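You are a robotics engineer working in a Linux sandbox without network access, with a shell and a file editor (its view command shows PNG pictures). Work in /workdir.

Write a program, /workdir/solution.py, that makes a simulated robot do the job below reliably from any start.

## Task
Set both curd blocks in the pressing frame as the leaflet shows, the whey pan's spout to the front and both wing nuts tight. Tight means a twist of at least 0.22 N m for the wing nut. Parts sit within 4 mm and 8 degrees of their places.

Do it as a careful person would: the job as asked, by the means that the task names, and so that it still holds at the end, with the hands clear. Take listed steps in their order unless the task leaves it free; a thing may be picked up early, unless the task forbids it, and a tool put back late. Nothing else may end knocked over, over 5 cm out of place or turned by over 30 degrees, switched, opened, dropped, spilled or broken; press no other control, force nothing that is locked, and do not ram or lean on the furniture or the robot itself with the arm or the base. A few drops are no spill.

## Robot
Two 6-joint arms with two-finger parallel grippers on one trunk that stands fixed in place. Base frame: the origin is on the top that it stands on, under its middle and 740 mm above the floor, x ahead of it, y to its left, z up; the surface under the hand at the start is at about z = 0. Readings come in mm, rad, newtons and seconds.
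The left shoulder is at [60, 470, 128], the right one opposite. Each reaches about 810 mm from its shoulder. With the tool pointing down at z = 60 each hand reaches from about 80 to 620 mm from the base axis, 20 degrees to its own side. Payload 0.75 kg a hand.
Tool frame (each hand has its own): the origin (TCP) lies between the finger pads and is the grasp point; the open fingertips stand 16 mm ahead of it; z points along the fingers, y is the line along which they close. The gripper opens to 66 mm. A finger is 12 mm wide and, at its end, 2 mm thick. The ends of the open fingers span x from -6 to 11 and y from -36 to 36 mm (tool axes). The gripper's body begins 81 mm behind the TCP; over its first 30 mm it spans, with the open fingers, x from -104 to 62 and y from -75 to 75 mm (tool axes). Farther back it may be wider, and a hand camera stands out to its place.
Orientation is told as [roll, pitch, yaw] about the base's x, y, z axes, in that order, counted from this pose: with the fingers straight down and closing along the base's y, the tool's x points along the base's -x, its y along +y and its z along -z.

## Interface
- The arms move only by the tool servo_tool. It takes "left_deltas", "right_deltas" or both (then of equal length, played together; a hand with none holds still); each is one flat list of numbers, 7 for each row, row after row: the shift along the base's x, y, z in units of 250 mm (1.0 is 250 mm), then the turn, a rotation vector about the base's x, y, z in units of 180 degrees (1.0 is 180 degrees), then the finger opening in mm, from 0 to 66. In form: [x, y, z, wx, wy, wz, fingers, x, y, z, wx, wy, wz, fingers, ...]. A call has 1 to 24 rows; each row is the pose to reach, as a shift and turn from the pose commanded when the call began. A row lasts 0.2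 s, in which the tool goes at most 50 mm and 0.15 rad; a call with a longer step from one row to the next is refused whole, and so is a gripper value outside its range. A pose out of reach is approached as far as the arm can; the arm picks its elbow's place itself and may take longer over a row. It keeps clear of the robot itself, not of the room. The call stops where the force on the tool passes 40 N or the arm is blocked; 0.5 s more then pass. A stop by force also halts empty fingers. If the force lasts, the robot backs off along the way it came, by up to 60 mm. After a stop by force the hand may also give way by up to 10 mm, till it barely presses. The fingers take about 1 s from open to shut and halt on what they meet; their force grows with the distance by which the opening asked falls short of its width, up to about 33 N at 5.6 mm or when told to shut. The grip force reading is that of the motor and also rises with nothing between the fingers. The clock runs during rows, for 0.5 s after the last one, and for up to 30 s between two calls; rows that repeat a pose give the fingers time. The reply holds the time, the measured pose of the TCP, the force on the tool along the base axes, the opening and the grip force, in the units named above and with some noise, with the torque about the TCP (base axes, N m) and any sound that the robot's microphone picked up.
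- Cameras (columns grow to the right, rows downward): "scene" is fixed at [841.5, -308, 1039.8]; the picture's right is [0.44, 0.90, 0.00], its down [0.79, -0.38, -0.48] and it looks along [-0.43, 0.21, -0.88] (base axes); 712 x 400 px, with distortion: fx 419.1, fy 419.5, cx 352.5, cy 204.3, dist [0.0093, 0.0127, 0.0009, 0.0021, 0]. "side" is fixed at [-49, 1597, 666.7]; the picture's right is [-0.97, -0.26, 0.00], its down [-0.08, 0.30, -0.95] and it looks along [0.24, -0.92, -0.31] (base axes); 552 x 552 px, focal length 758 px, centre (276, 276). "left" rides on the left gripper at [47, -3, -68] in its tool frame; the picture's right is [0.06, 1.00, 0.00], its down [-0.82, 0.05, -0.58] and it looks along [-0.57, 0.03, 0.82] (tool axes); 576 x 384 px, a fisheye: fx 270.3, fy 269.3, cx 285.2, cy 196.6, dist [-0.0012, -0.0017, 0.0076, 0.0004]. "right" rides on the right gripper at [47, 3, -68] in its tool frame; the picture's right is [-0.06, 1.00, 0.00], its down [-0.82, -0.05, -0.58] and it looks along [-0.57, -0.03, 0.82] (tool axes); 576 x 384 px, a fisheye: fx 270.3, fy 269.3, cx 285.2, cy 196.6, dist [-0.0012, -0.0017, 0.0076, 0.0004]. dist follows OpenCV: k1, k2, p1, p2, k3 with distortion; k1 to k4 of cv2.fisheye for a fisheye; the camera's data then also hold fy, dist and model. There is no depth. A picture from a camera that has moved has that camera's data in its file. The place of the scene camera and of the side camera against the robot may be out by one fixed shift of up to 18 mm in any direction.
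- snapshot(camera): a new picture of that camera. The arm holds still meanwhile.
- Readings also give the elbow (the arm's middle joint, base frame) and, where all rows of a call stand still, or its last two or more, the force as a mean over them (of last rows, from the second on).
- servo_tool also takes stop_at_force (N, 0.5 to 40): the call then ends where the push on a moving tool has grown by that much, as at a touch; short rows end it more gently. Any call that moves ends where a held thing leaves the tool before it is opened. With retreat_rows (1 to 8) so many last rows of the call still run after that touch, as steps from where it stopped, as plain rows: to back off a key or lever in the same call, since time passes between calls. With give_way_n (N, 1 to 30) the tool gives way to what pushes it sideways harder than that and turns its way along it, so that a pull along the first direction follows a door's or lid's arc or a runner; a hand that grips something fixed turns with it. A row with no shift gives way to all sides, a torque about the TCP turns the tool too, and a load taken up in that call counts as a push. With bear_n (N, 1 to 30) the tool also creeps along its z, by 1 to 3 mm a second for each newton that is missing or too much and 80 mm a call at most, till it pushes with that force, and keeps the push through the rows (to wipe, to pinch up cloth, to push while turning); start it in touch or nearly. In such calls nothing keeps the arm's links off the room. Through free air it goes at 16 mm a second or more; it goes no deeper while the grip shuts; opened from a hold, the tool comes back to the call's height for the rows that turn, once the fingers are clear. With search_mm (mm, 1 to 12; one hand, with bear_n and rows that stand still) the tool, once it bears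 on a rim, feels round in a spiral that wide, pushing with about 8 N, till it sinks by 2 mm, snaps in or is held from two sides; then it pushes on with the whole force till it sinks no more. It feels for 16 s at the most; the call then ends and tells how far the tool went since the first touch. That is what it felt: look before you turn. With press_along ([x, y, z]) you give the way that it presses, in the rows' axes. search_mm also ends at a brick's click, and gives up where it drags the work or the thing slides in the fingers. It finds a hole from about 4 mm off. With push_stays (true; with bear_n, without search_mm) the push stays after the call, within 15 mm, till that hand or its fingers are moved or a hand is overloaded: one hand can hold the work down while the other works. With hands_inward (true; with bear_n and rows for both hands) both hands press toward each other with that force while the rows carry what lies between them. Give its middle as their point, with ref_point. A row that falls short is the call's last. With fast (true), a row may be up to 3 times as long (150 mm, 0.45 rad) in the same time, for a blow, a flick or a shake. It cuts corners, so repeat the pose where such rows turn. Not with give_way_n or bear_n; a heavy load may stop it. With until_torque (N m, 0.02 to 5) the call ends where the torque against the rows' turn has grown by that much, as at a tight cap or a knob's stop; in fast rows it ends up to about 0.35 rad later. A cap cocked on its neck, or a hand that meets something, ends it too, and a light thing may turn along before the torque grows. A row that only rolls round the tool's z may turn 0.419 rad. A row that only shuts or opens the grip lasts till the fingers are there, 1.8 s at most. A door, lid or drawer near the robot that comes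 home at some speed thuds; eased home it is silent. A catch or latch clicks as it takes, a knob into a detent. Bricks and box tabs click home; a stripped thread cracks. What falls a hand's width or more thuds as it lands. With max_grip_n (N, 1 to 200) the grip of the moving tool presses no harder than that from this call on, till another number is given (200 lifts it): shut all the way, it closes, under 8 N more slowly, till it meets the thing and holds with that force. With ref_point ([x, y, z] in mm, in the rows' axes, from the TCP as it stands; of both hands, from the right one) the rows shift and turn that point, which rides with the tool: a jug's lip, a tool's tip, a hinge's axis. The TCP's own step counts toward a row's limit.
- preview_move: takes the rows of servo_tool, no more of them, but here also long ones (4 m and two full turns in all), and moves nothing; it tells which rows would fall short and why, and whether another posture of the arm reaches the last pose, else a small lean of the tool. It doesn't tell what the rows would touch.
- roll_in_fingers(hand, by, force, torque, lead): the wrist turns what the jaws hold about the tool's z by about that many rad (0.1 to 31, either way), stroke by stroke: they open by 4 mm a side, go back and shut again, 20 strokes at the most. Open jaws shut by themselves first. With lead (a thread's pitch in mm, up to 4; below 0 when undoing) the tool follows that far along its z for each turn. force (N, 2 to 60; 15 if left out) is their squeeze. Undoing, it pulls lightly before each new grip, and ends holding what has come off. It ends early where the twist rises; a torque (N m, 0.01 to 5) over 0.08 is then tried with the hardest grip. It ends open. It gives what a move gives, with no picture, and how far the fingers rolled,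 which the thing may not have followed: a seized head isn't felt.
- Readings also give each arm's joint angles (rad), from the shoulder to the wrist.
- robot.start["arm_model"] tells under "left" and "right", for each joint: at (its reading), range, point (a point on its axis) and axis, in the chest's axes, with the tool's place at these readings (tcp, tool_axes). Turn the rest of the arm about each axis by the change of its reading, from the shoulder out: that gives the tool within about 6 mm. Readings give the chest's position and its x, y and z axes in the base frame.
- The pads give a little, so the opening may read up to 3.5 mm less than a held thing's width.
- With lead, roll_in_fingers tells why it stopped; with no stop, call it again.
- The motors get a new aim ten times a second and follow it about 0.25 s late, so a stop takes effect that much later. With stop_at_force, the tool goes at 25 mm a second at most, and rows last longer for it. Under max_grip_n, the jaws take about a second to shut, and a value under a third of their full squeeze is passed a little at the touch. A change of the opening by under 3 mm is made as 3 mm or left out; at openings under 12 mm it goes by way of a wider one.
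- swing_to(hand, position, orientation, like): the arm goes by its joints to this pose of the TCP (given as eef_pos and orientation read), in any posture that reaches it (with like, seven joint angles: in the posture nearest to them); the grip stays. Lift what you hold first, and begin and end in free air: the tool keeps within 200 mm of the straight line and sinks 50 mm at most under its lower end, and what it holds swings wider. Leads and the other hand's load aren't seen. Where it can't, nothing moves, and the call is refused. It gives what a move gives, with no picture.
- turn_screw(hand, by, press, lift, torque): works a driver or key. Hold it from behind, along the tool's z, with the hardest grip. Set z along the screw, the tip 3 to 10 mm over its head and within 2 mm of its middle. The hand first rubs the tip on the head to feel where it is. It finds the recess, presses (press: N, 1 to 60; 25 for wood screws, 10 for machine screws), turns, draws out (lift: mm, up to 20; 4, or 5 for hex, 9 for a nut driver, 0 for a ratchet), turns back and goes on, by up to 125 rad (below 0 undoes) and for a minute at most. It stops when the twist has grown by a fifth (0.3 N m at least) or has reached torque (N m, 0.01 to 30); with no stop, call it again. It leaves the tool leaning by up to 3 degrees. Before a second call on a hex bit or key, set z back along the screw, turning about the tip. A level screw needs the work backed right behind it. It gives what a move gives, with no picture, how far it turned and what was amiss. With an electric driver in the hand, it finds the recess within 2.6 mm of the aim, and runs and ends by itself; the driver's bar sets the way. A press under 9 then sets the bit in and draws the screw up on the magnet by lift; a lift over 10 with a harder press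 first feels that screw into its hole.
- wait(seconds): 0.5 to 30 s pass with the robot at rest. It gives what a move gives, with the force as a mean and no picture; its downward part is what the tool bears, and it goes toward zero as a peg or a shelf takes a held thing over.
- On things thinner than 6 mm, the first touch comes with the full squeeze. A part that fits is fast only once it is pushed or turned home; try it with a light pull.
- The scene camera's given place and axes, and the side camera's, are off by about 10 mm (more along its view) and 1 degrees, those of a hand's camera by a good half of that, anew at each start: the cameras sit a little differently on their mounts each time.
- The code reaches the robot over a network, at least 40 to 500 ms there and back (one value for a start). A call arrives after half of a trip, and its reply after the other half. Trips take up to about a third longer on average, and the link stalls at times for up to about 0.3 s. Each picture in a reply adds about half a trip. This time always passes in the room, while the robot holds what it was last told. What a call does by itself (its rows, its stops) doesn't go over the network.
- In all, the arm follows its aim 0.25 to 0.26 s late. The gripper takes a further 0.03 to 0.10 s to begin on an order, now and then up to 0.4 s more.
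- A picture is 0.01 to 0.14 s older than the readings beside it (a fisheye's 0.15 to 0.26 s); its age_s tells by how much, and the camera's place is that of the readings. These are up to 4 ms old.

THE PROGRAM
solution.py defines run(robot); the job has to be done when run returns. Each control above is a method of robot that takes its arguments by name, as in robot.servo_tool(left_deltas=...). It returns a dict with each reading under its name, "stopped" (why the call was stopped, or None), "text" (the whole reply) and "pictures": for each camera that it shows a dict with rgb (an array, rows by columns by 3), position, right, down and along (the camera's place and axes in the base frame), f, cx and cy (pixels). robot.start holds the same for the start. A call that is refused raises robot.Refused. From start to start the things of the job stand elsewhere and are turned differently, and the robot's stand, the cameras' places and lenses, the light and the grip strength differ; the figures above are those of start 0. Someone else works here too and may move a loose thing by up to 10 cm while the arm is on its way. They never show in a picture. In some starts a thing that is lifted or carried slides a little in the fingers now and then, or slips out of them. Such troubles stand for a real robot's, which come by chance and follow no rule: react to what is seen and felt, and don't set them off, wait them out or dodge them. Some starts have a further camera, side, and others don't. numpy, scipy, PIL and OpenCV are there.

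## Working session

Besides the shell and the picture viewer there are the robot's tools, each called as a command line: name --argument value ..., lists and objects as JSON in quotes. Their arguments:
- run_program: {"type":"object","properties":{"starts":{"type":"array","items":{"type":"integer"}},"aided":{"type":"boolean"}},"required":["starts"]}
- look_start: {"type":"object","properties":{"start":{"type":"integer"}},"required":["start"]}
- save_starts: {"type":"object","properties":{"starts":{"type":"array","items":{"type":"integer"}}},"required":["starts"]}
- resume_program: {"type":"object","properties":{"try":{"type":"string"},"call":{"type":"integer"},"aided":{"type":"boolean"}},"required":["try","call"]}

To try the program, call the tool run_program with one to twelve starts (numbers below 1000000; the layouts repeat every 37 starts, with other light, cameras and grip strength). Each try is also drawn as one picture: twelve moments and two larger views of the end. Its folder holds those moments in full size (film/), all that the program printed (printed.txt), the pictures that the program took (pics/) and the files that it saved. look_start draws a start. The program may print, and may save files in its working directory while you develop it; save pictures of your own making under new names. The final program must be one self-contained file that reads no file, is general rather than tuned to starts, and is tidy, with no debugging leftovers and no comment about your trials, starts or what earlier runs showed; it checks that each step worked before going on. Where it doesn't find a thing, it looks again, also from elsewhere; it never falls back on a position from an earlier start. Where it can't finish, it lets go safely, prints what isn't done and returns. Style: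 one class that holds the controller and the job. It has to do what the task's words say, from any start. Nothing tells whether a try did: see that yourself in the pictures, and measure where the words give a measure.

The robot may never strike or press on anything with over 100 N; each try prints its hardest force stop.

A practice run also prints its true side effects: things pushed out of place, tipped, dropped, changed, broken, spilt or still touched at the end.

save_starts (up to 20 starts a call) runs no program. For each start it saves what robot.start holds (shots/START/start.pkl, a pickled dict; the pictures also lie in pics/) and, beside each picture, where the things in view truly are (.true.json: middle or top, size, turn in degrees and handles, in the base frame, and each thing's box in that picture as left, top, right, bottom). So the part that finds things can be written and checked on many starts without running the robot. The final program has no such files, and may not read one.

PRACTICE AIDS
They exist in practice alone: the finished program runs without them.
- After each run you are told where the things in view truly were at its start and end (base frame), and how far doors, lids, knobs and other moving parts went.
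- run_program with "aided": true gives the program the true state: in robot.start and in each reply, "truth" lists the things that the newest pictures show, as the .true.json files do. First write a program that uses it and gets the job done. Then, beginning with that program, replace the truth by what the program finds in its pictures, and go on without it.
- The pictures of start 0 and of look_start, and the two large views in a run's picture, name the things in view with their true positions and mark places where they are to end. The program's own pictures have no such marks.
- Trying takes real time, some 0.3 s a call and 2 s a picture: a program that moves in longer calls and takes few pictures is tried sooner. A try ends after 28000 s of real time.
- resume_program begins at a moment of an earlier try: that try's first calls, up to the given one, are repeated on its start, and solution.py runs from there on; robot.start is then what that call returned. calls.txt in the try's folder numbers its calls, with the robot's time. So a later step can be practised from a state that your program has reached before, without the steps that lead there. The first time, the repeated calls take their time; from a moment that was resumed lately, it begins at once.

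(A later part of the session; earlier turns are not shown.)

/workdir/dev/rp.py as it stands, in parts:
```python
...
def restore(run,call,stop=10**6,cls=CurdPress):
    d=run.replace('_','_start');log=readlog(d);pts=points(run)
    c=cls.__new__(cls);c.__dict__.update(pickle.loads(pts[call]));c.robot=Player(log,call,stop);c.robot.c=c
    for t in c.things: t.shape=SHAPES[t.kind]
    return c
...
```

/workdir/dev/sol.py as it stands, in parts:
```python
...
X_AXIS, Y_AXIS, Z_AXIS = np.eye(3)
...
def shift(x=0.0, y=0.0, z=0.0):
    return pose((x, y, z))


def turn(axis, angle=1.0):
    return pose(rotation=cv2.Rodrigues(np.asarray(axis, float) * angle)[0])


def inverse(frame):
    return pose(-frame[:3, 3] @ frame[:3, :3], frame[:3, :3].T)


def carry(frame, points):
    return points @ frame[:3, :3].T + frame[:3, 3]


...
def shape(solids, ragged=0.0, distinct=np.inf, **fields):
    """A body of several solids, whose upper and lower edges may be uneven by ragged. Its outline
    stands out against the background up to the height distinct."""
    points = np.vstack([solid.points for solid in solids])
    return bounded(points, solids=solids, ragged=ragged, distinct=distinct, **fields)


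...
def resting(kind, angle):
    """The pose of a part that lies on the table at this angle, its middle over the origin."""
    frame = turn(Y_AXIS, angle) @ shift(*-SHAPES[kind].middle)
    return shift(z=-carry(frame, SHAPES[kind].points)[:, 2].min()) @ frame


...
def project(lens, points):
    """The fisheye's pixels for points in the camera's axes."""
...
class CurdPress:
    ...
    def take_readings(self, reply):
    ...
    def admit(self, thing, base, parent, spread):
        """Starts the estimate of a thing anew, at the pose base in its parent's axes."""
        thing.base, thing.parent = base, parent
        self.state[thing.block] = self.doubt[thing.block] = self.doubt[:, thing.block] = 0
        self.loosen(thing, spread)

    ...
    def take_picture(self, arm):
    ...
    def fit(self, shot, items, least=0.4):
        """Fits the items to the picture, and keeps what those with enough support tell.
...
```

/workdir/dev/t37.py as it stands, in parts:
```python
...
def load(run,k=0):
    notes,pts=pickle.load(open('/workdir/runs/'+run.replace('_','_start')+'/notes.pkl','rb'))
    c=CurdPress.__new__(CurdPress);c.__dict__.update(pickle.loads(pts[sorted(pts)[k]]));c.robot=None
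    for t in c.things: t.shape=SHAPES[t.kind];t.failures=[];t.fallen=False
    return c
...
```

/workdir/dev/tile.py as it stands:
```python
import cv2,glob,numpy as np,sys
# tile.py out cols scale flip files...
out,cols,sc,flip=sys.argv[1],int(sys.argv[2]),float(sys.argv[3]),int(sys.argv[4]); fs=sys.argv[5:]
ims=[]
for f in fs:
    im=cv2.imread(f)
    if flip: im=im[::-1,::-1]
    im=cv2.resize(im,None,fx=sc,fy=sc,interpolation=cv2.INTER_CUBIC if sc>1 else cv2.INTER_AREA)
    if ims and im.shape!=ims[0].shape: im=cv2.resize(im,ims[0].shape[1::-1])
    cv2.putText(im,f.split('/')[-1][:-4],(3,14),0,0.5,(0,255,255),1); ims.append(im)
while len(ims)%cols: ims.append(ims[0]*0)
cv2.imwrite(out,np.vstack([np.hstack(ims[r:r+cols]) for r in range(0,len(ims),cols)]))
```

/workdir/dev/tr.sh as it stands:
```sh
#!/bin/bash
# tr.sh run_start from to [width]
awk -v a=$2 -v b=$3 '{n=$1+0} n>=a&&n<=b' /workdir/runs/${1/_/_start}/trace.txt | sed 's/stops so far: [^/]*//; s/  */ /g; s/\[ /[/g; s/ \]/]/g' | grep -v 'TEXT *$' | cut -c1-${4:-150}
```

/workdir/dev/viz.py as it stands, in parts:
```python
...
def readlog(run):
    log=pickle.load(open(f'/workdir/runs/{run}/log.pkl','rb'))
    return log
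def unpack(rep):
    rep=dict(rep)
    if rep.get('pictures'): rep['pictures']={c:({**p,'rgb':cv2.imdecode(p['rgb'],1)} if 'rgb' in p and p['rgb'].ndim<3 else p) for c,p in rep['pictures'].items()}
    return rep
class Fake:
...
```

```bash
cd /workdir/dev; ./tr.sh 045_77 660 692 170; ./tr.sh 045_77 714 726 170; python look.py 045_77 664 670 682 685 687 722 s=1.5 crop=130,130,450,384 cols=3
```

```text
 660 look r nut sup 0.00 rel [-174.2 -171.3 -164.7] lean 0.2 yaw -0.2 | fr83 pa84 ba99 gu83 mo86 mo83 fo100 fo100 sp67 sp63 pa72 nu0
660 refound nut [201. -2.7 0.] -> [119.1 -150.5 11.2] lean 100
660 TAKE nut right tilt 108 cost 0.5 relay lean 100 to 100 [119.1 -150.5 11.2]
 663 look r nut sup 0.74 rel [8.4 -5.3 47.6] lean 100.1 yaw 24.3 | fr100 pa88 nu74
 665 look r nut sup 0.74 rel [8.4 -4.3 47.8] lean 101.1 yaw 24.8 | nu74
 666 glide err [0.3 1.4 0.3] [0.2 0.2 0.7] F [0.6 1. 3.1] w 65.8 
 668 glide err [-0.2 -0. -0.2] [0.1 0.1 0.3] F [1.8 4.5 -0.8] w 65.8 
 669 fingers 0 -> 48.6 F [0.9 4.5 -0.4]
 670 glide err [0. 0.1 0.3] [0.1 -0. -0.1] F [1. -0.1 -3.9] w 48.6 
 671 look r nut sup 0.76 rel [39.5 -4.4 43.2] lean 100.4 yaw 26.8 inhand [0.5 -0.2 1.9] [-0.5 1.7 0.5] | nu76
671 PUT [-23.1 15.4 -6. 8.4]
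 674 look r nut sup 0.75 rel [105.7 -2.2 -19.6] lean 0.9 yaw 0.2 inhand [0.3 -0.2 2.2] [-0.4 2.4 0.5] | fr76 pa66 gu65 mo73 nu75
 676 look r nut sup 0.72 rel [15.5 2.5 -1.2] lean 0.2 yaw -0.4 inhand [0.2 -0.1 2.3] [-0.3 2.5 0.6] | fr100 nu72
 677 glide err [1.6 0.3 1.2] [0.2 -0.1 0.2] F [0.6 1.3 2.] w 48.6 
 678 look r nut sup 0.71 rel [5.5 -0.9 -2.3] lean 0.2 yaw -0.2 inhand [0.2 -0.1 2.4] [-0.2 2.2 0.6] | nu71
 679 glide err [-0.4 0.7 1.2] [0.2 0. -0.] F [0.9 0.8 7.5] w 48.6 
 680 look r nut sup 0.68 rel [1.2 0.7 -0.4] lean 0.2 yaw -0.3 inhand [0.1 -0. 2.5] [-0. 2. 0.7] | nu68
 681 fingers 64 -> 63.6 F [0.1 -0.1 2.2]
 682 glide err [-0.5 -0.1 -0.1] [0.1 -0. 0.2] F [0.5 -0.2 -2.8] w 63.6 
 683 look r nut sup 0.81 rel [-2.1 0.7 -0.5] lean 3.6 yaw 1.8 | fr91 nu81
683 TAKE nut right tilt 72 cost 3.6 relay lean 104 to 14 [148.6 -110.1 9.2]
 686 look r nut sup 0.75 rel [-18.7 -135.2 1.9] lean 103.8 yaw -68.9 | nu75
 688 look r nut sup 0.54 rel [-18.3 -135.3 1.8] lean 105.9 yaw -68.9 | nu54
688 take failed nut
 691 look r nut sup 0.79 rel [-18.1 -135.5 1.8] lean 106.0 yaw -68.9 | fr85 pa80 ba99 gu89 mo83 mo88 fo100 fo90 sp71 sp65 pa68 nu79
691 TAKE nut right tilt 108 cost 2.3 relay lean 107 to 107 [148.8 -109.9 8.6]
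 714 look r nut sup 0.97 rel [3. 0.1 3.3] lean 16.0 yaw -0.3 | fr82 pa59 nu97
714 LOST nut [205.6 -65.6 14.4]
 715 look r nut sup 0.05 rel [-7.8 0.1 17.5] lean 106.6 yaw 45.8 | fr82 pa59 nu5
715 not seated nut
 718 look r nut sup 0.24 rel [-7.8 0.1 17.5] lean 106.6 yaw 45.8 | fr87 pa71 ba99 gu92 mo80 mo86 fo100 fo99 sp67 sp68 pa62 nu24
718 refound nut [198.3 -58.1 0.] -> [208.1 -66.7 11.2] lean 100
718 TAKE nut left tilt 54 cost 2.2 relay lean 100 to 10 [208.1 -66.7 11.2]
 721 look l nut sup 0.82 rel [11.3 0.2 11.4] lean 110.0 yaw 0.0 | fr96 pa71 ba63 gu67 mo55 mo63 sp84 pa75 nu80 nu82
 723 look l nut sup 0.50 rel [12.9 0.9 11.7] lean 110.0 yaw -3.0 | fr100 pa84 gu77 nu50
723 take failed nut
```

View /workdir/tmp/look.png

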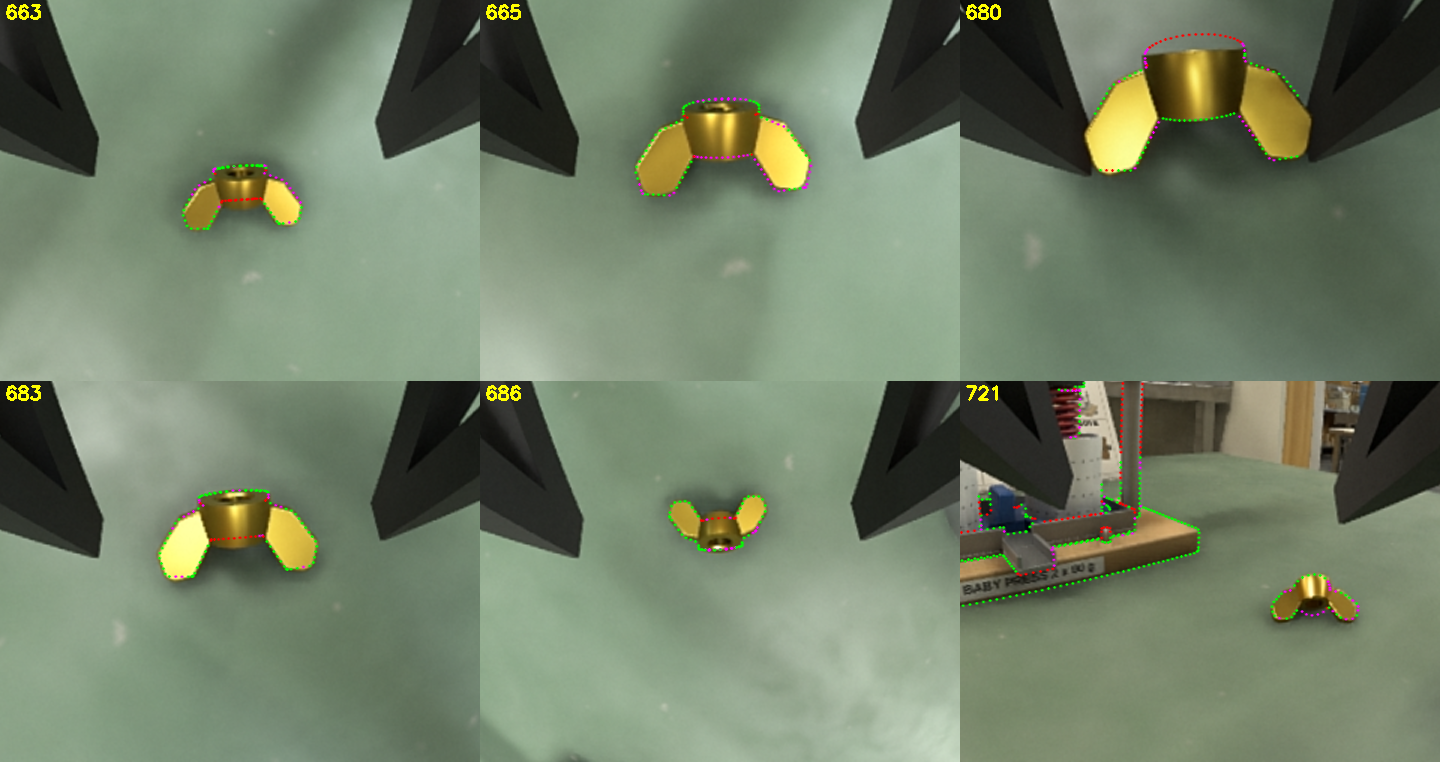

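```bash
cd /workdir/dev; for i in 8 9 10 11 12 13 14 15; do echo "== ex$i"; head -c 700 ex$i.py; done; cat > t70.py <<'E'
from rp import *
run='045_start77';log=readlog(run);notes,pts=pickle.load(open(f'/workdir/runs/{run}/notes.pkl','rb'))
c=restore('045_77',618)
nut=[t for t in c.things if t.kind=='nut' and not any(t is d for d in c.installed)][0]
for n in (663,665,683,686,688,721,723,727,731,733):
    if log[n][0]!='snapshot' or n not in notes: continue
    last=next(r for nm,k,r in log[n::-1] if nm!='snapshot');c.take_readings(last)
    c.robot=Fake(None);c.robot.rep=unpack(log[n][2]);arm=[a for a in c.arms if a.side==log[n][1]['camera']][0]
    T=[p for k,p in notes[n]['poses'] if k=='nut' and p[2,3]<50][0];res=[]
    for ang in (100,105,110,115,120,125):
        c.state=notes[n]['state'].copy();c.doubt=np.eye(len(c.state))*1e-9
        m=carry(T,nut.shape.middle);yaw=np.arctan2(T[1,2],T[0,2])
        c.admit(nut,shift(*m[:2])@turn(Z_AXIS,yaw)@resting('nut',np.radians(ang)),None,(3,3,1,.002,.002,.1))
        shot=c.take_picture(arm);o=c.fit(shot,[nut]);res.append('%d:%.2f'%(ang,o[0].support if o else 0))
    print(n,*res)
E
python t70.py
```

```text
== ex8
def run(robot):
    r=Recorder(robot);c=CurdPress(r);out=[];rng=np.random.default_rng(0)
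    for arm in c.arms:
        c.rise(arm);c.travel(arm,([solve_joints(arm.side,c.outlook(arm,0,200,tilt=0))],36))
    print(r.log[1][2]['text'][:200],[l for l in r.log[1][2]['text'].split('\n') if 'command' in l])
    arm=c.arms[1]
    for o in OUTLOOKS[:5]:
        T=c.outlook(arm,*o[:2]);c.travel(arm,([solve_joints(arm.side,T)],36),hold=2);out.append(('long',difference(c.pose_of(arm),T),arm.leads.copy()))
    for rad,tilt in((540,.3),(400,0)):
      for trial in range(6):
        T=c.outlook(arm,0.7,rad,height=205,tilt=tilt)
        c.travel(arm,([solve_joints(arm.side,shift(*rng.normal(0,20,2),35)@T)== ex9
def run(robot):
    np.set_printoptions(precision=1,suppress=True,linewidth=200)
    c=CurdPress(robot);arm=c.arms[1];c.rise(arm);c.rise(c.arms[0])
    P=c.outlook(arm,0.2,420,height=220,tilt=0)
    c.travel(arm,([solve_joints(arm.side,P)],36))
    def measure(tag):
        A=arm.aim;q=solve_joints(arm.side,A);out=[]
        for s in(1,-1):
            d=np.array([.04,.05,-.05,.04,.05,.04])*s
            c.command(arm,[chain(arm.side,q+d*f)[6] for f in(.5,1,1,1,.7,.4,.2,.1,0,0,0)],66)
            out.append(q-solve_joints(arm.side,arm.reading))
        print(tag,'sag',(out[0]+out[1])*500,'z',A[2,3].round(1))
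    def stop(dz):
        A=arm.aim;r=c.command(arm,[shift(z=dz*k)@A for k in range(== ex10
def run(robot):
    np.set_printoptions(precision=1,suppress=True,linewidth=200)
    c=CurdPress(robot);arm=c.arms[1];c.rise(arm);c.rise(c.arms[0])
    P=c.outlook(arm,0.2,420,height=220,tilt=0)
    c.travel(arm,([solve_joints(arm.side,P)],36))
    def measure(tag):
        A=arm.aim;q=solve_joints(arm.side,A);out=[]
        for s in(1,-1):
            d=np.array([.04,.05,-.05,.04,.05,.04])*s
            c.command(arm,[chain(arm.side,q+d*f)[6] for f in(.5,1,1,1,.7,.4,.2,.1,0,0,0)],66)
            out.append(q-solve_joints(arm.side,arm.reading))
        print(tag,'sag',(out[0]+out[1])*500,'z',A[2,3].round(1))
    def stop(dz):
        A=arm.aim;r=c.command(arm,[shift(z=dz*k)@A for k in range(== ex11
# the bar is aimed beside its studs: first too far to find them, then within the reach of the search
_t=Dev.target
def _target(s,seat,share):
    T=_t(s,seat,share)
    if s.cur.thing.kind=='bar' and seat.on: return shift(*((0,7) if not s.cur.thing.failures else (1,-2.5)))@T
    return T
Dev.target=_target
def _assemble(s): CurdPress.install(s,'bar',s.frame,shift(z=SHOULDER_Z))
Dev.assemble=_assemble
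_p=Dev.put_aside
def _pa(s,arm): s.checkpoint('aside');return _p(s,arm)
Dev.put_aside=_pa
== ex12
# spiral search trials with the bar aimed beside its studs
def _assemble(s):
    h=HANDLING['bar'];seat=Record(on=s.frame,place=shift(z=SHOULDER_Z),entry=h.entry,drop=h.drop,play=h.play,tilt=1)
    thing=[t for t in s.things if t.kind=='bar'][0];plan=s.plan([thing],seat);arm=plan.arm
    assert s.take(plan)
    def goal(z,x=0,y=0,yaw=0): return shift(x,y,z)@s.seat_pose(seat)@turn(Z_AXIS,plan.end+np.radians(yaw))@inverse(s.local_pose(thing))
    s.approach(arm,lambda:goal(45),lambda:True);eye=s.post_witness(arm);s.look(eye,thing)
    for off,mm in (((1,-2.5,0),4),((2.5,0,0),4),((0,2.5,0),4),((-2,1,0.4),4),((2,2,0),6),((-3,-1,0),6),((0,-2,0.8),6),((0,3.5,0),6)):
        say(s.n(),'TRIAL',off,m== ex13
import re
def run(robot):
    c=CurdPress(robot);arm=c.arms[1]
    first=True
    for az in (20,70,-30):
      for tilt,roll in ((0,0),(15,0),(30,0),(45,0),(30,60)):
        out=[]
        for z in (15,40,70,100,115,140):
            def P(r,z): return shift(*SHOULDERS['right'][:2])@turn(Z_AXIS,np.radians(az))@shift(r,0,z)@turn(Y_AXIS,np.radians(tilt))@turn(Z_AXIS,np.radians(roll))@DOWNWARD
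            rs=[200]+list(range(160,94,-3))
            rows=np.concatenate([np.r_[difference(P(r,z),arm.reading)/ROW_UNITS,34] for r in rs]).tolist()
            try: t=robot.preview_move(right_deltas=rows)['text']
            except robot.Refused as e: t='REFUSED '+str(e)
            m=re.findall(r'row == ex14
class Dev(Dev):
    def pass_rim(s,plan,rim,eye):
        if plan.thing.kind!='bar' or rim>20: return super().pass_rim(plan,rim,eye)
        arm,thing,seat=plan.arm,plan.thing,plan.seat
        for k in range(15):
            a=k*2.4;plan.aside=2*np.array([np.cos(a),np.sin(a)]);reach,depth=((4.5,2.5),(4.5,4),(6,2.5))[k%3]
            s.glide(arm,s.holding_pose(plan,rim+4.5),6,hold=2,touching=True)
            s.settle(arm,lambda:s.holding_pose(plan,rim+4),0.7,2.5,2,eye,touching=True)
            s.glide(arm,s.holding_pose(plan,rim-depth),4,hold=2,touching=True);s.look(eye,thing)
            z0=s.off_seat(thing,seat)[1];plan.aside=np.zeros(2);txt='%d reach %.1f depth %.1f: %.1f'%(k,reach,dept== ex15
_install=Dev.install
def _peek(s,arm,tag):
    rep=s.robot.snapshot(camera=arm.side);F=s.pose_of(s.frame);c0=np.array([220,-90])+50*np.round((F[:2,3]-(220,-90))/50);r=[]
    for t in rep.get('truth',()):
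        x,y=np.array(t['centre'][:2])-c0;z=t['centre'][2];k={'mould guide':'g','baby mould':'m','curd block':'c','mould follower':'f'}.get(t['name'])
        if k and abs(x)<25 and abs(y)<60 and 20<z<125:
            r.append(k+('' if k=='g' else 'RL'[int(y>0)])+'=%d,%d'%(x,y-(0 if k=='g' else 48*np.sign(y)))+(',z%d'%z if k in'cf' and z not in(51,92) else '')+(' t%d'%t['tilt'] if t['tilt'] else ''))
    side='RL'[int((inverse(F)@s.seat_pose(s.cur.seat))[1,3]>0)]
    say(s.n(),'PEEK',tag,' '.663 100:0.75 105:0.68 110:0.84 115:0.88 120:0.95 125:0.97
665 100:0.75 105:0.78 110:0.82 115:0.86 120:0.93 125:0.94
683 100:0.78 105:0.78 110:0.79 115:0.85 120:0.92 125:0.95
686 100:0.57 105:0.77 110:0.84 115:0.84 120:0.91 125:0.94
688 100:0.65 105:0.55 110:0.67 115:0.88 120:0.99 125:0.99
721 100:0.81 105:0.77 110:0.88 115:0.94 120:0.93 125:0.90
723 100:0.49 105:0.71 110:0.73 115:0.82 120:0.95 125:0.92
727 100:0.89 105:0.92 110:1.00 115:0.99 120:1.00 125:1.00
731 100:0.83 105:0.79 110:0.83 115:0.95 120:0.97 125:0.96
733 100:0.54 105:0.61 110:0.76 115:0.82 120:0.92 125:0.93
```

```bash
cd /workdir/runs; for f in */trace.txt; do if grep -q "left the tool" $f; then echo "== ${f%/*}"; grep -B40 -A1 "left the tool" $f | grep "TAKE\|LOST\|left the tool" | sed 's/stops so far: [^/]*//; s/  */ /g; s/; the commanded.*//; s/the held thing left the tool/LEFT/' | cut -c1-110; fi; done | head -120; ls */trace.txt | wc -l; sed -n 1,80p ../src/7_nuts.py
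```

```text
== 019_start14
698 TEXT / stopped in row 7 (right hand): LEFT
698 LOST nut [ 368.6 -151.9 173.7]
== 019_start17
466 TAKE follower left tilt 8 cost 1.1 [371.1 13.1 77.2]
498 TAKE follower left tilt 24 cost 0.9 [371.3 14.3 82. ]
507 TEXT stopped in row 9 (left hand): LEFT
507 LOST follower [369.4 15.9 113.3]
== 019_start3
161 TAKE curd right tilt 0 cost 0.0 relay [ 454.1 -273.3 -0. ]
171 TEXT stopped in row 11 (right hand): LEFT
== 019_start4
256 TAKE follower left tilt 0 cost 0.4 [254.1 136.8 0.1]
288 TAKE follower left tilt 0 cost 0.4 [373.2 110.8 85.3]
296 TEXT stopped in row 7 (left hand): LEFT
296 LOST follower [373.6 109.3 112.6]
== 019_start8
27 TAKE pan left tilt 8 cost 1.2 [223.4 297.7 -0. ]
35 TEXT stopped in row 9 (left hand): LEFT
35 LOST pan [225.4 296.2 32.1]
332 TAKE follower right tilt 32 cost 1.3 [ 662.5 -252.4 -0.1]
363 TAKE spring left tilt 8 cost 0.3 [275.4 -66.8 -0.1]
374 TEXT stopped in row 9 (left hand): LEFT
374 LOST spring [273.8 -65.6 33.2]
== 022_start20
71 TAKE mould left tilt 24 cost 0.8 lean 0 to 0 [477.6 5.9 0. ]
96 TAKE mould right tilt 32 cost 1.1 lean 0 to 0 [ 337.9 -262.6 0.1]
107 TEXT heard: thud / stopped in row 24 (right hand): LEFT
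107 LOST mould [ 332.7 -137.7 102.9]
== 030_start24
158 TAKE curd right tilt 0 cost 1.1 lean 0 to 0 [ 401.3 -220.3 -0. ]
185 TAKE follower right tilt 16 cost 0.7 lean 0 to 0 [172.2 16.1 0. ]
192 TEXT stopped in row 9 (right hand): LEFT
192 LOST follower [173.5 14.9 32.1]
== 030_start27
183 TAKE curd right tilt 0 cost 1.0 lean 0 to 0 [ 333.5 -238.8 -0.1]
206 TAKE follower right tilt 16 cost 0.7 lean 0 to 0 [ 244.9 -321.1 0. ]
214 TEXT stopped in row 8 (right hand): LEFT
214 LOST follower [ 247. -319.3 29.7]
== 031_start38
173 TAKE curd right tilt 16 cost 1.5 lean 0 to 0 [ 409.2 -376. 0. ]
195 TAKE curd right tilt 0 cost 1.0 lean 0 to 0 [ 494.9 -234.1 -0. ]
204 TEXT heard: thud / stopped in row 18 (right hand): LEFT
204 LOST curd [ 388.9 -101.8 194.8]
254 TAKE follower right tilt 24 cost 1.1 lean 0 to 0 [504. -45.4 -0.2]
275 TAKE spring right tilt 16 cost 0.3 lean 0 to 0 [235.7 -68.8 -0. ]
282 TEXT stopped in row 9 (right hand): LEFT
282 LOST spring [235.1 -68.1 30.8]
== 031_start42
406 TAKE nut right tilt 0 cost 0.9 lean 0 to 0 [ 274.4 -141.2 -0.1]
417 TEXT stopped in row 10 (right hand): LEFT
417 LOST nut [ 275.8 -137.9 101.8]
== 031_start69
830 TEXT stopped in row 2 (left hand): LEFT
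== 031_start71
559 TEXT stopped in row 2 (right hand): LEFT
== 035_start106
624 TEXT stopped in row 2 (right hand): LEFT
== 035_start41
28 TAKE pan left tilt 8 cost 1.3 lean 0 to 0 [265.6 311.3 0. ]
37 TEXT stopped in row 8 (left hand): LEFT
37 LOST pan [267.9 309.5 32.6]
== 035_start43
414 TAKE nut right tilt 0 cost 0.1 lean 0 to 0 [ 170.3 -134.7 -0.1]
426 TEXT stopped in row 10 (right hand): LEFT
426 LOST nut [ 170.8 -134.3 102. ]
== 035_start44
702 TEXT stopped in row 2 (left hand): LEFT
== 035_start84
474 TEXT stopped in row 2 (right hand): LEFT
== 038_start51
731 TEXT stopped in row 2 (right hand): LEFT
== 038_start53
28 TAKE pan left tilt 16 cost 2.7 lean 0 to 0 [325.2 228.5 -0. ]
60 TAKE guide left tilt 24 cost 1.1 lean 0 to 0 [420.1 201.9 -0. ]
70 TEXT stopped in row 7 (left hand): LEFT
70 LOST guide [419.8 202.2 73.1]
== 038_start54
564 TEXT stopped in row 2 (right hand): LEFT
740 TEXT stopped in row 2 (right hand): LEFT
== 038_start57
520 TEXT stopped in row 2 (right hand): LEFT
== 038_start63
163 TAKE curd right tilt 0 cost 1.0 lean 0 to 0 [ 292.8 -456.9 -0. ]
186 TAKE curd right tilt 0 cost 1.0 lean 0 to 0 [ 406.6 -316.9 0. ]
195 TEXT heard: thud / stopped in row 18 (right hand): LEFT
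195 LOST curd [ 333. -149.1 228.3]
== 040_start86
712 TEXT stopped in row 2 (right hand): LEFT
== 040_start93
28 TAKE pan left tilt 16 cost 1.4 lean 0 to 0 [283.9 292.2 0. ]
36 TEXT stopped in row 7 (left hand): LEFT
36 LOST pan [286. 290.7 31.6]
63 TAKE guide left tilt 8 cost 0.3 lean 0 to 0 [450.3 232.9 -0. ]
89 TAKE mould right tilt 24 cost 0.5 lean 0 to 0 [ 524.9 -257.5 0. ]
102 TEXT stopped in row 9 (right hand): LEFT
102 LOST mould [ 526.7 -256.9 90.2]
== 043_start85
28 TAKE pan left tilt 8 cost 1.3 lean 0 to 0 [258.1 250.5 -0. ]
50 TAKE guide left tilt 0 cost 0.1 lean 0 to 0 [380.4 291.9 0. ]
58 TEXT stopped in row 8 (left hand): LEFT
58 LOST guide [379.1 291.8 31.3]
130 TAKE curd right tilt 16 cost 1.8 lean 0 to 0 [ 309.5 -341.8 0. ]
155 TAKE curd right tilt 0 cost 1.0 lean 0 to 0 [ 419.2 -237.6 0. ]
163 TEXT stopped in row 9 (right hand): LEFT
163 LOST curd [ 420.3 -236.8 34.8]
== 045_start77
388 TAKE pad left tilt 16 cost 0.5 lean 0 to 0 [356.6 587.6 0. ]
409 TAKE bar left tilt 8 cost 0.3 lean 0 to 0 [531. 244.6 0. ]
418 TEXT heard: thud / stopped in row 17 (left hand): LEFT
418 LOST bar [425.1 99.6 200.6]
618 TAKE nut right tilt 0 cost 0.1 relay lean 0 to 0 [ 274.5 -170.7 -0.1]
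640 TAKE nut left tilt 0 cost 0.3 lean 0 to 0 [198.5 0.6 -0.1]
653 TEXT stopped in row 9 (left hand): LEFT
653 LOST nut [201.1 -3. 92.4]
714 LOST nut [205.6 -65.6 14.4]
718 TAKE nut left tilt 54 cost 2.2 relay lean 100 to 10 [208.1 -66.7 11.2]
727 TAKE nut left tilt 54 cost 2.8 relay lean 100 to 10 [208.1 -67.6 11.2]
737 TAKE nut left tilt 54 cost 3.3 relay lean 100 to 10 [207.8 -68. 11.2]
746 TAKE nut left tilt 54 cost 3.6 relay lean 100 to 10 [208.3 -67.6 11.2]
117

    # ------------------------------------------------------------ the wing nuts

    def catch_thread(self, plan):
        """Turns the held nut onto its stud; True if it then withstands a light pull."""
        arm, nut, seat = plan.arm, plan.thing, plan.seat

        def screw(angle, drop, **options):
            stud, grip = self.seat_pose(seat), inverse(self.local_pose(nut))
            top = stud @ shift(z=drop) @ turn(Z_AXIS, heading(inverse(stud) @ self.pose_of(nut)))
            path = [nearest_posture(arm.side, top @ turn(Z_AXIS, -part * angle), grip)
                    for part in np.linspace(0, 1, 25)]
            return self.travel(arm, (path, 8), hold=2, touching=True, **options)

        start = arm.joints[5]
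        if screw(STROKE_END - start, seat.drop - 0.5, until_torque=0.15):
            screw(start - arm.joints[5] - 0.3, 0)
            return False
        pulled = nearest_posture(arm.side, shift(z=4.5) @ self.pose_of(nut),
                                 inverse(self.local_pose(nut)))
        self.glide(arm, chain(arm.side, pulled)[6], 3, hold=2, touching=True)
        self.loosen(nut, np.c_[self.sway(nut), (0, 0, 0, 0, 0, 0.15)])
        self.look(arm, nut)
        caught = self.off_seat(nut, seat)[1] < 1.5
        if caught:
            self.relax(arm)
        return caught

    def stroke(self, arm, step):
        """Turns the fork on by step a row; True if the nut is tight before the stroke's end."""
        tight = False
        if self.roll(arm, STROKE_END, FORK_OPENING, step, until_torque=0.12):
            for _ in range(14):
                self.roll(arm, solve_joints(arm.side, arm.aim)[5] + 0.03, FORK_OPENING)
                tight = -arm.torque @ arm.reading[:3, 2] > TIGHT_TWIST
                if tight:
                    break
            self.roll(arm, arm.joints[5] - 0.15, FORK_OPENING)
        self.set_fingers(arm, FULL_OPENING)
        return tight

    def tighten(self, nut):
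        """Runs the nut down its stud, half a turn a stroke, until it is tight on the bar."""
        arm, stud = nut.arm, shift(0, np.sign(nut.base[1, 3]) * STUD_Y)

        def follow_nut(turned):
            rest = self.local_pose(nut)
            place = stud @ shift(z=rest[2, 3] - PITCH * turned / (2 * np.pi))
            for doubt in (0.15, 0.6):
                self.admit(nut, place @ turn(Z_AXIS, heading(rest) - turned), self.frame,
                           (0.3, 0.3, 0.4, 0.003, 0.003, doubt))
                if self.support(self.look(arm), nut) > 0.65:
                    break
            return self.local_pose(nut)[2, 3] - BAR_TOP

        def goal(height=APPROACH):
            joints = nearest_posture(arm.side, shift(z=height) @ self.pose_of(nut) @ FORK)
            joints[5] = wrapped(joints[5] + STROKE_END - ACROSS, np.pi) - STROKE_END + ACROSS
            return chain(arm.side, joints)[6]

        self.park(self.other(arm))
        arm.fingers, nut.tight = FULL_OPENING, False
        if not any(self.go(arm, goal(), hold=2) for _ in range(3)):
            raise Stuck('a wing nut cannot be reached')
        gap = follow_nut(0)
        for _ in range(24):
            start = solve_joints(arm.side, goal(0))[5] - self.joint_errors(arm)[5]
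            self.roll(arm, start, FULL_OPENING)
            self.settle(arm, lambda: goal(0), 1.5, 1.5, 3)
            self.relax(arm)
            tight = self.stroke(arm, 0.39 if gap > 2.5 else 0.08)
            gap = follow_nut(max(arm.joints[5] - start - FORK_PLAY, 0))
            if tight and gap < 2:
                self.lift(arm, APPROACH)
                nut.tight = True
                return
        raise Stuck('a wing nut does not get tight')
```

```bash
cd /workdir; python - <<'E'
import cv2,glob,numpy as np
fs=sorted(glob.glob('runs/044_start81/film/*.png'));ims=[]
for f in fs:
    im=cv2.imread(f);h,w=im.shape[:2];c=im[int(h*.38):int(h*.72),int(w*.48):int(w*.68)];c=cv2.resize(c,(330,316),interpolation=cv2.INTER_CUBIC)
    cv2.putText(c,f.split('/')[-1][:-4],(3,14),0,.5,(0,255,255),1);ims.append(c)
print(im.shape)
cv2.imwrite('tmp/v1.png',np.vstack([np.hstack(ims[i:i+4]) for i in (0,4,8)]))
E
cd dev; ./tr.sh 045_81 70 142 140 | grep -v "glide" | cut -d'|' -f1 | head -50
```

```text
(400, 640, 3)
 71 fingers 0 -> 11.0 F [0.5 -1.2 5.4]
 73 look l guide sup 0.97 rel [113. 304.7 4.7] lean 0.2 yaw 6.4 inhand [-0.4 -0. 0.6] [0.3 -0.1 0.1] 
73 PUT [-20.5 16.7 -5.7 3.8]
 76 look l guide sup 0.96 rel [123.7 -10.6 152.4] lean 19.6 yaw -6.9 inhand [-0.4 -0. 0.6] [0.3 -0.3 0.1] 
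 78 look l guide sup 0.95 rel [-0.3 -0.2 29.4] lean 0.0 yaw 0.4 inhand [-0.4 -0. 0.6] [0.2 -0.3 0.] 
 80 look l guide sup 0.95 rel [1.9 -0.5 20.6] lean 0.3 yaw 0.2 inhand [-0.4 -0. 0.6] [0.2 -0.3 0.] 
 82 look l guide sup 0.96 rel [0.7 -0.8 19.4] lean 0.2 yaw 0.1 inhand [-0.4 -0. 0.5] [0.2 -0.3 0.] 
 84 look l guide sup 0.91 rel [0.6 -1.5 11.4] lean 2.2 yaw -0.1 inhand [-0.5 -0.6 0.8] [1.7 -0.2 0.5] 
 86 look l guide sup 0.89 rel [-0.1 -1. 13.1] lean 0.9 yaw -0.0 inhand [-0.5 -0.6 0.8] [1.7 -0.2 0.5] 
 88 look l guide sup 0.93 rel [-0.4 0.5 18.9] lean 0.2 yaw -0.1 inhand [-0.5 -0.6 0.7] [1.7 -0.3 0.5] 
 90 look l guide sup 0.94 rel [0.5 -0.7 17.7] lean 0.2 yaw -0.0 inhand [-0.5 -0.5 0.7] [1.6 -0.3 0.4] 
 92 look l guide sup 0.92 rel [0.4 -1.8 11.5] lean 2.1 yaw 0.2 inhand [-0.6 -1. 1.] [3.1 -0.3 0.7] 
 94 look l guide sup 0.90 rel [0.1 -1.6 13.5] lean 0.8 yaw 0.2 inhand [-0.6 -1. 0.9] [3.1 -0.3 0.7] 
 96 look l guide sup 0.94 rel [0.3 0.1 17.9] lean 1.3 yaw 0.2 inhand [-0.5 -0.5 0.7] [1.7 -0.4 0.3] 
 98 look l guide sup 0.94 rel [2. -0.2 17.3] lean 0.5 yaw 0.1 inhand [-0.6 -0.5 0.7] [1.6 -0.4 0.2] 
 101 look l guide sup 0.91 rel [1.2 -1.1 14.3] lean 0.5 yaw 0.2 inhand [-0.6 -0.5 0.7] [1.6 -0.5 0.2] 
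 103 look l guide sup 0.90 rel [1.2 -1. 14.1] lean 0.6 yaw 0.1 inhand [-0.7 -0.5 0.7] [1.5 -0.6 0.3] 
 105 look l guide sup 0.92 rel [-1.5 0.3 14.3] lean 0.2 yaw 0.0 inhand [-0.8 -0.5 0.7] [1.5 -0.7 0.4] 
 107 look l guide sup 0.93 rel [-1.2 -0.5 19.5] lean 0.2 yaw 0.0 inhand [-0.8 -0.4 0.7] [1.5 -0.8 0.4] 
 109 look l guide sup 0.91 rel [-2.4 0.6 11.5] lean 3.3 yaw -0.1 inhand [0.2 -0.5 1.4] [1.6 2.6 0.2] 
 111 look l guide sup 0.91 rel [-3.5 0.4 11.2] lean 4.0 yaw 0.3 inhand [1.2 -0.4 2.1] [1.5 6.5 0.2] 
 113 look l guide sup 0.94 rel [-1. 1.4 19.4] lean 0.4 yaw -0.1 inhand [1.2 -0.4 2.1] [1.4 6.5 0.2] 
 115 look l guide sup 0.95 rel [-0.5 1.7 19.6] lean 0.2 yaw 0.2 inhand [1.2 -0.4 2.1] [1.4 6.6 0.2] 
 117 look l guide sup 0.94 rel [-0.4 2.4 16.6] lean 0.3 yaw 0.3 inhand [1.2 -0.4 2.1] [1.4 6.6 0.2] 
 119 look l guide sup 0.94 rel [-0.7 2.7 15.8] lean 0.5 yaw -0.1 inhand [1.2 -0.4 2.1] [1.3 6.5 0.2] 
 121 look l guide sup 0.95 rel [0.6 -0.4 22.6] lean 0.7 yaw -0.2 inhand [1.2 -0.4 2.1] [1.3 6.6 0.1] 
 123 look l guide sup 0.95 rel [0. -0.7 21.8] lean 0.7 yaw -0.2 inhand [1.2 -0.4 2.1] [1.3 6.6 0.1] 
 125 look l guide sup 0.94 rel [-0.1 1.4 16.8] lean 0.2 yaw -0.2 inhand [1.2 -0.3 2.1] [1.2 6.6 0.1] 
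 127 look l guide sup 0.91 rel [0.4 3.5 8.6] lean 3.7 yaw 0.4 inhand [1. 0.5 2.2] [-1.7 6.1 -0.5] 
 129 look l guide sup 0.92 rel [0.7 1.4 13.6] lean 0.1 yaw -0.1 inhand [1. 0.5 2.2] [-1.9 6. -0.5] 
 131 look l guide sup 0.91 rel [-1.4 -1.1 17.6] lean 0.4 yaw -0.1 inhand [1. 0.5 2.1] [-1.7 6. -0.3] 
 133 look l guide sup 0.87 rel [-1.6 -1.3 16.] lean 0.4 yaw -0.0 inhand [1. 0.5 2.1] [-1.6 6. -0.3] 
 135 look l guide sup 0.91 rel [-0.2 -0.5 15.4] lean 0.3 yaw -0.0 inhand [1. 0.5 2.1] [-1.6 6. -0.2] 
 137 look l guide sup 0.92 rel [-0.2 -1.4 18.1] lean 0.3 yaw -0.1 inhand [1. 0.4 2.1] [-1.5 6. -0.2] 
 139 look l guide sup 0.90 rel [0.2 -2.4 10.5] lean 2.9 yaw -0.5 inhand [0.9 -0.4 2.2] [1.2 5.6 0.3] 
 141 look l guide sup 0.88 rel [0.2 -3.3 12.6] lean 1.0 yaw 0.3 inhand [0.8 -0.5 2.3] [1.5 5.6 0.3] 
141 put failed guide
141 PUT [-20.3 18.6 -5. 8.6]
```

View /workdir/tmp/v1.png

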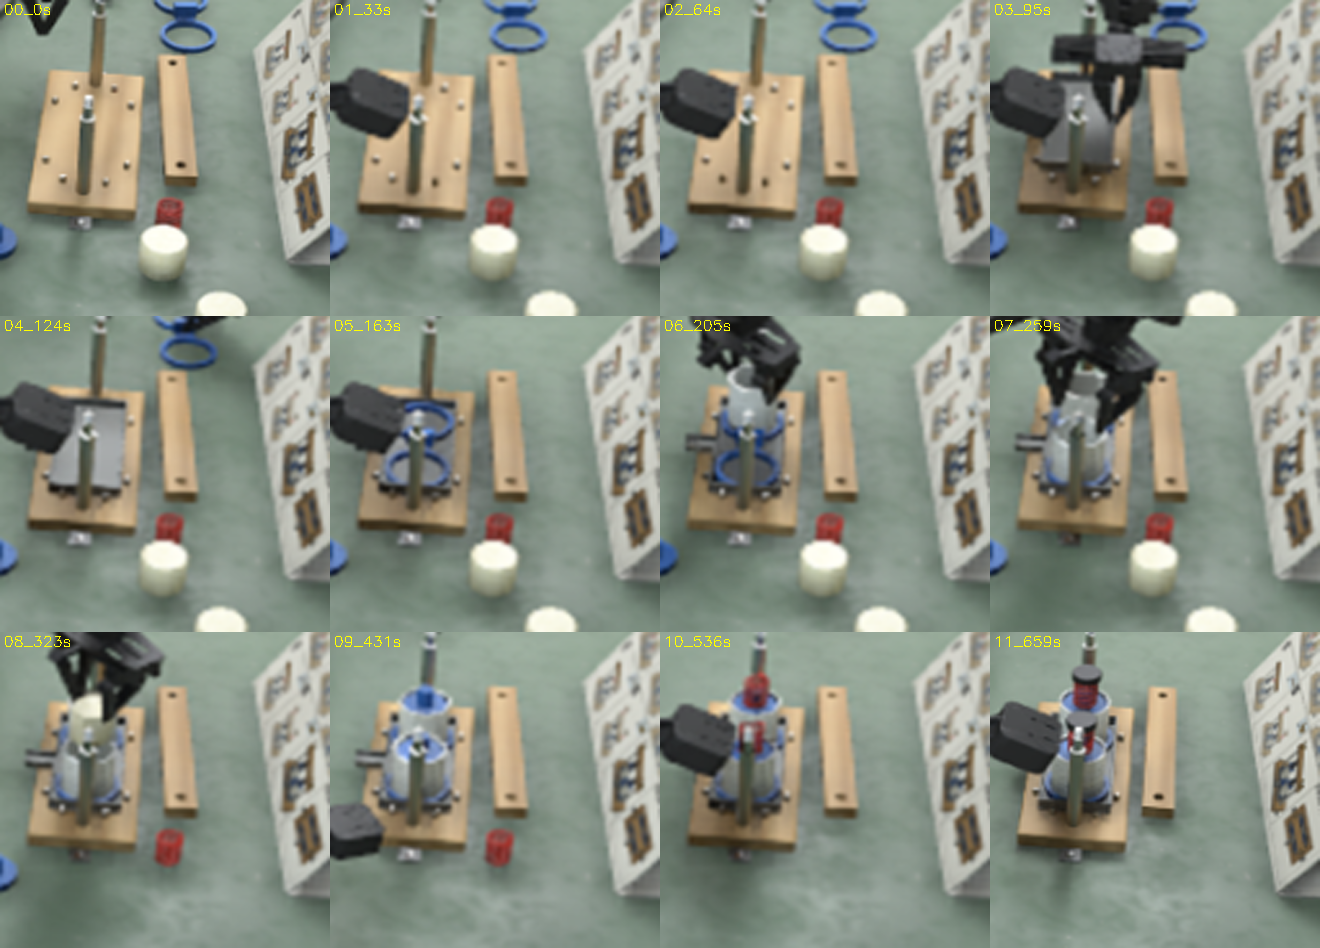

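```bash
cd /workdir; P=runs/044_start81/pics; tail -32 runs/044_start81/calls.txt | awk '{printf "%s:%s:%s ", $1,$2,substr($4,1,4)}'; fs=$(ls $P/*.png | tail -8); python dev/tile.py tmp/v1.png 4 0.62 1 $fs; cd dev; python look.py 045_81 82 84 92 111 s=1.2 cols=2
```

```text
342:599.0:snap 343:600.6:serv 344:600.7:snap 345:602.8:serv 346:602.9:snap 347:604.6:serv 348:604.8:snap 349:606.9:serv 350:607.0:snap 351:609.6:serv 352:609.7:snap 353:612.0:serv 354:614.8:serv 355:614.9:snap 356:618.0:serv 357:618.1:snap 358:624.8:serv 359:630.2:serv 360:632.6:serv 361:632.7:snap 362:636.6:serv 363:636.7:snap 364:639.4:serv 365:640.8:serv 366:642.2:serv 367:645.3:serv 368:647.1:serv 369:647.9:swin 370:650.3:serv 371:650.4:snap 372:657.2:serv 373:659.0:serv 
```

View /workdir/tmp/v1.png

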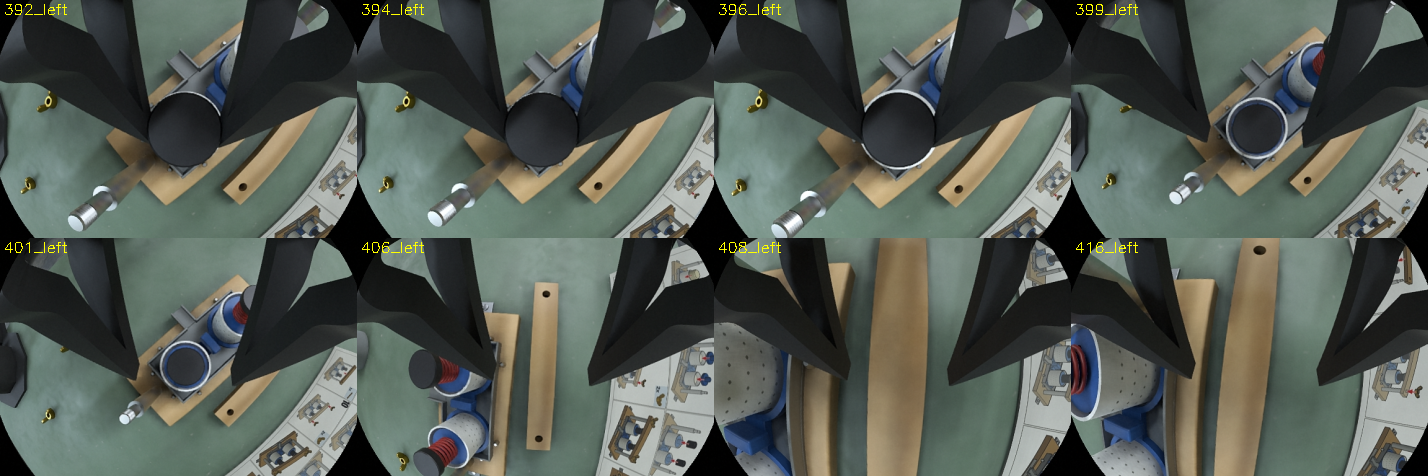

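View /workdir/tmp/look.png

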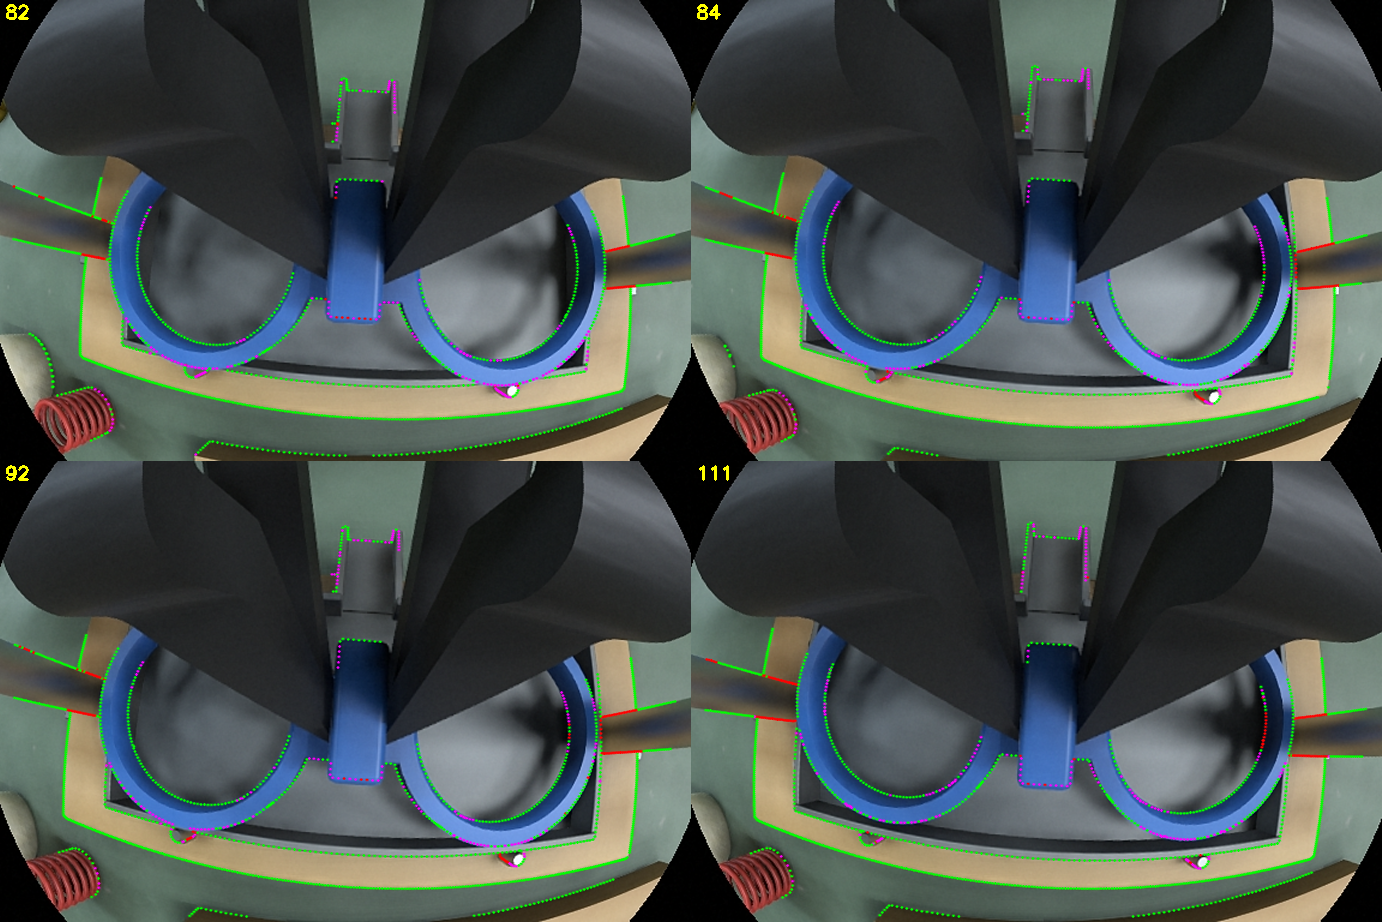

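```bash
cd /workdir/dev; grep -c "put failed" ../runs/0{35,38,40,41,42,43}*/trace.txt | grep -v ":0" ; grep -h "put failed" ../runs/0{35,38,40,41,42,43}*/trace.txt | awk '{print $4}' | sort | uniq -c
cat > t71.py <<'E'
# rim against interior for mould ends, from recorded looks
from rp import *
def stat(rgb,lens,cam,T,inner=24):
    view=inverse(cam)@T;x,y,z=inverse(view)[:3,3]
    end=66 if z>33 else 0;d=np.linalg.norm([x,y,z-end]);face=(z-end)*np.sign(z-33)/d
    a=np.arctan2(y,x)+np.linspace(-1.2,1.2,9);way=np.c_[np.cos(a),np.sin(a),0*a]
    px=project(lens,carry(view,np.array([28.3*way,inner*way])+(0,0,end)))
    ok=(np.linalg.norm(px-(288,192),axis=2)<270).all(0)&((px[...,1]>4)&(px[...,1]<380)).all(0)
    if ok.sum()<5: return None
    c,r=np.rint(px[:,ok].T).astype(int);L=np.log(rgb[r,c].astype(float).sum(2)+1)
    return d,face,end,np.median(L[:,0]-L[:,1])
if __name__=='__main__':
  out=[]
  for run in sorted(glob.glob('/workdir/runs/04[35]_*'))+sorted(glob.glob('/workdir/runs/038_*')):
    log=pickle.load(open(run+'/log.pkl','rb'));notes,pts=pickle.load(open(run+'/notes.pkl','rb'))
    for n,nt in notes.items():
        if n>200 or log[n][0]!='snapshot': continue
        pic=None
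        ms=[T for k,T in nt['poses'] if k=='mould' and T[2,3]<1]
        if not any(k=='mould' and s>.7 for k,s,*_ in nt['out']): continue
        for T in ms:
            pic=pic or unpack(log[n][2])['pictures'][log[n][1]['camera']]
            r=stat(pic['rgb'],pic,nt['cam'],T)
            if r: out.append(r)
  o=np.array(out)
  for lo,hi in((0,100),(100,150),(150,200),(200,260),(260,350),(350,500)):
    for f0,f1 in((.15,.3),(.3,.5),(.5,.8),(.8,1.01)):
        m=(o[:,0]>lo)&(o[:,0]<hi)&(o[:,1]>f0)&(o[:,1]<f1)
        if m.sum(): print(lo,f0,m.sum(),np.percentile(o[m,3],[0,5,25,50,95]))
E
python t71.py
```

```text
../runs/035_start110/trace.txt:2
      2 bar
0 0.5 5 [0.29 0.32 0.43 0.5  0.87]
0 0.8 10 [0.28 0.3  0.44 0.79 1.26]
100 0.15 1 [-0.03 -0.03 -0.03 -0.03 -0.03]
100 0.3 4 [-0.04 -0.03  0.01  0.18  0.52]
100 0.5 15 [-0.01  0.39  0.65  0.75  1.18]
100 0.8 43 [-0.01  0.22  0.79  0.94  1.36]
150 0.15 1 [-0.04 -0.04 -0.04 -0.04 -0.04]
150 0.3 21 [-0.05 -0.05  0.01  0.04  0.39]
150 0.5 9 [-0.02 -0.01 -0.01  0.    0.85]
150 0.8 5 [0.3  0.35 0.57 0.62 1.11]
200 0.3 3 [0.06 0.07 0.13 0.21 0.22]
200 0.5 7 [0.01 0.02 0.02 0.04 0.6 ]
200 0.8 6 [0.01 0.05 0.24 0.43 0.82]
260 0.15 13 [-0.01 -0.01  0.01  0.05  0.09]
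260 0.3 7 [0.   0.   0.01 0.03 0.28]
260 0.5 2 [0.79 0.8  0.83 0.87 0.94]
260 0.8 34 [-0.05  0.02  0.87  1.09  1.41]
350 0.15 15 [-0.04 -0.03  0.01  0.01  0.21]
350 0.3 11 [-0.05 -0.01  0.08  0.12  0.35]
350 0.5 91 [-0.02 -0.01  0.02  0.36  0.8 ]
350 0.8 13 [0.03 0.04 0.54 0.89 1.07]
```

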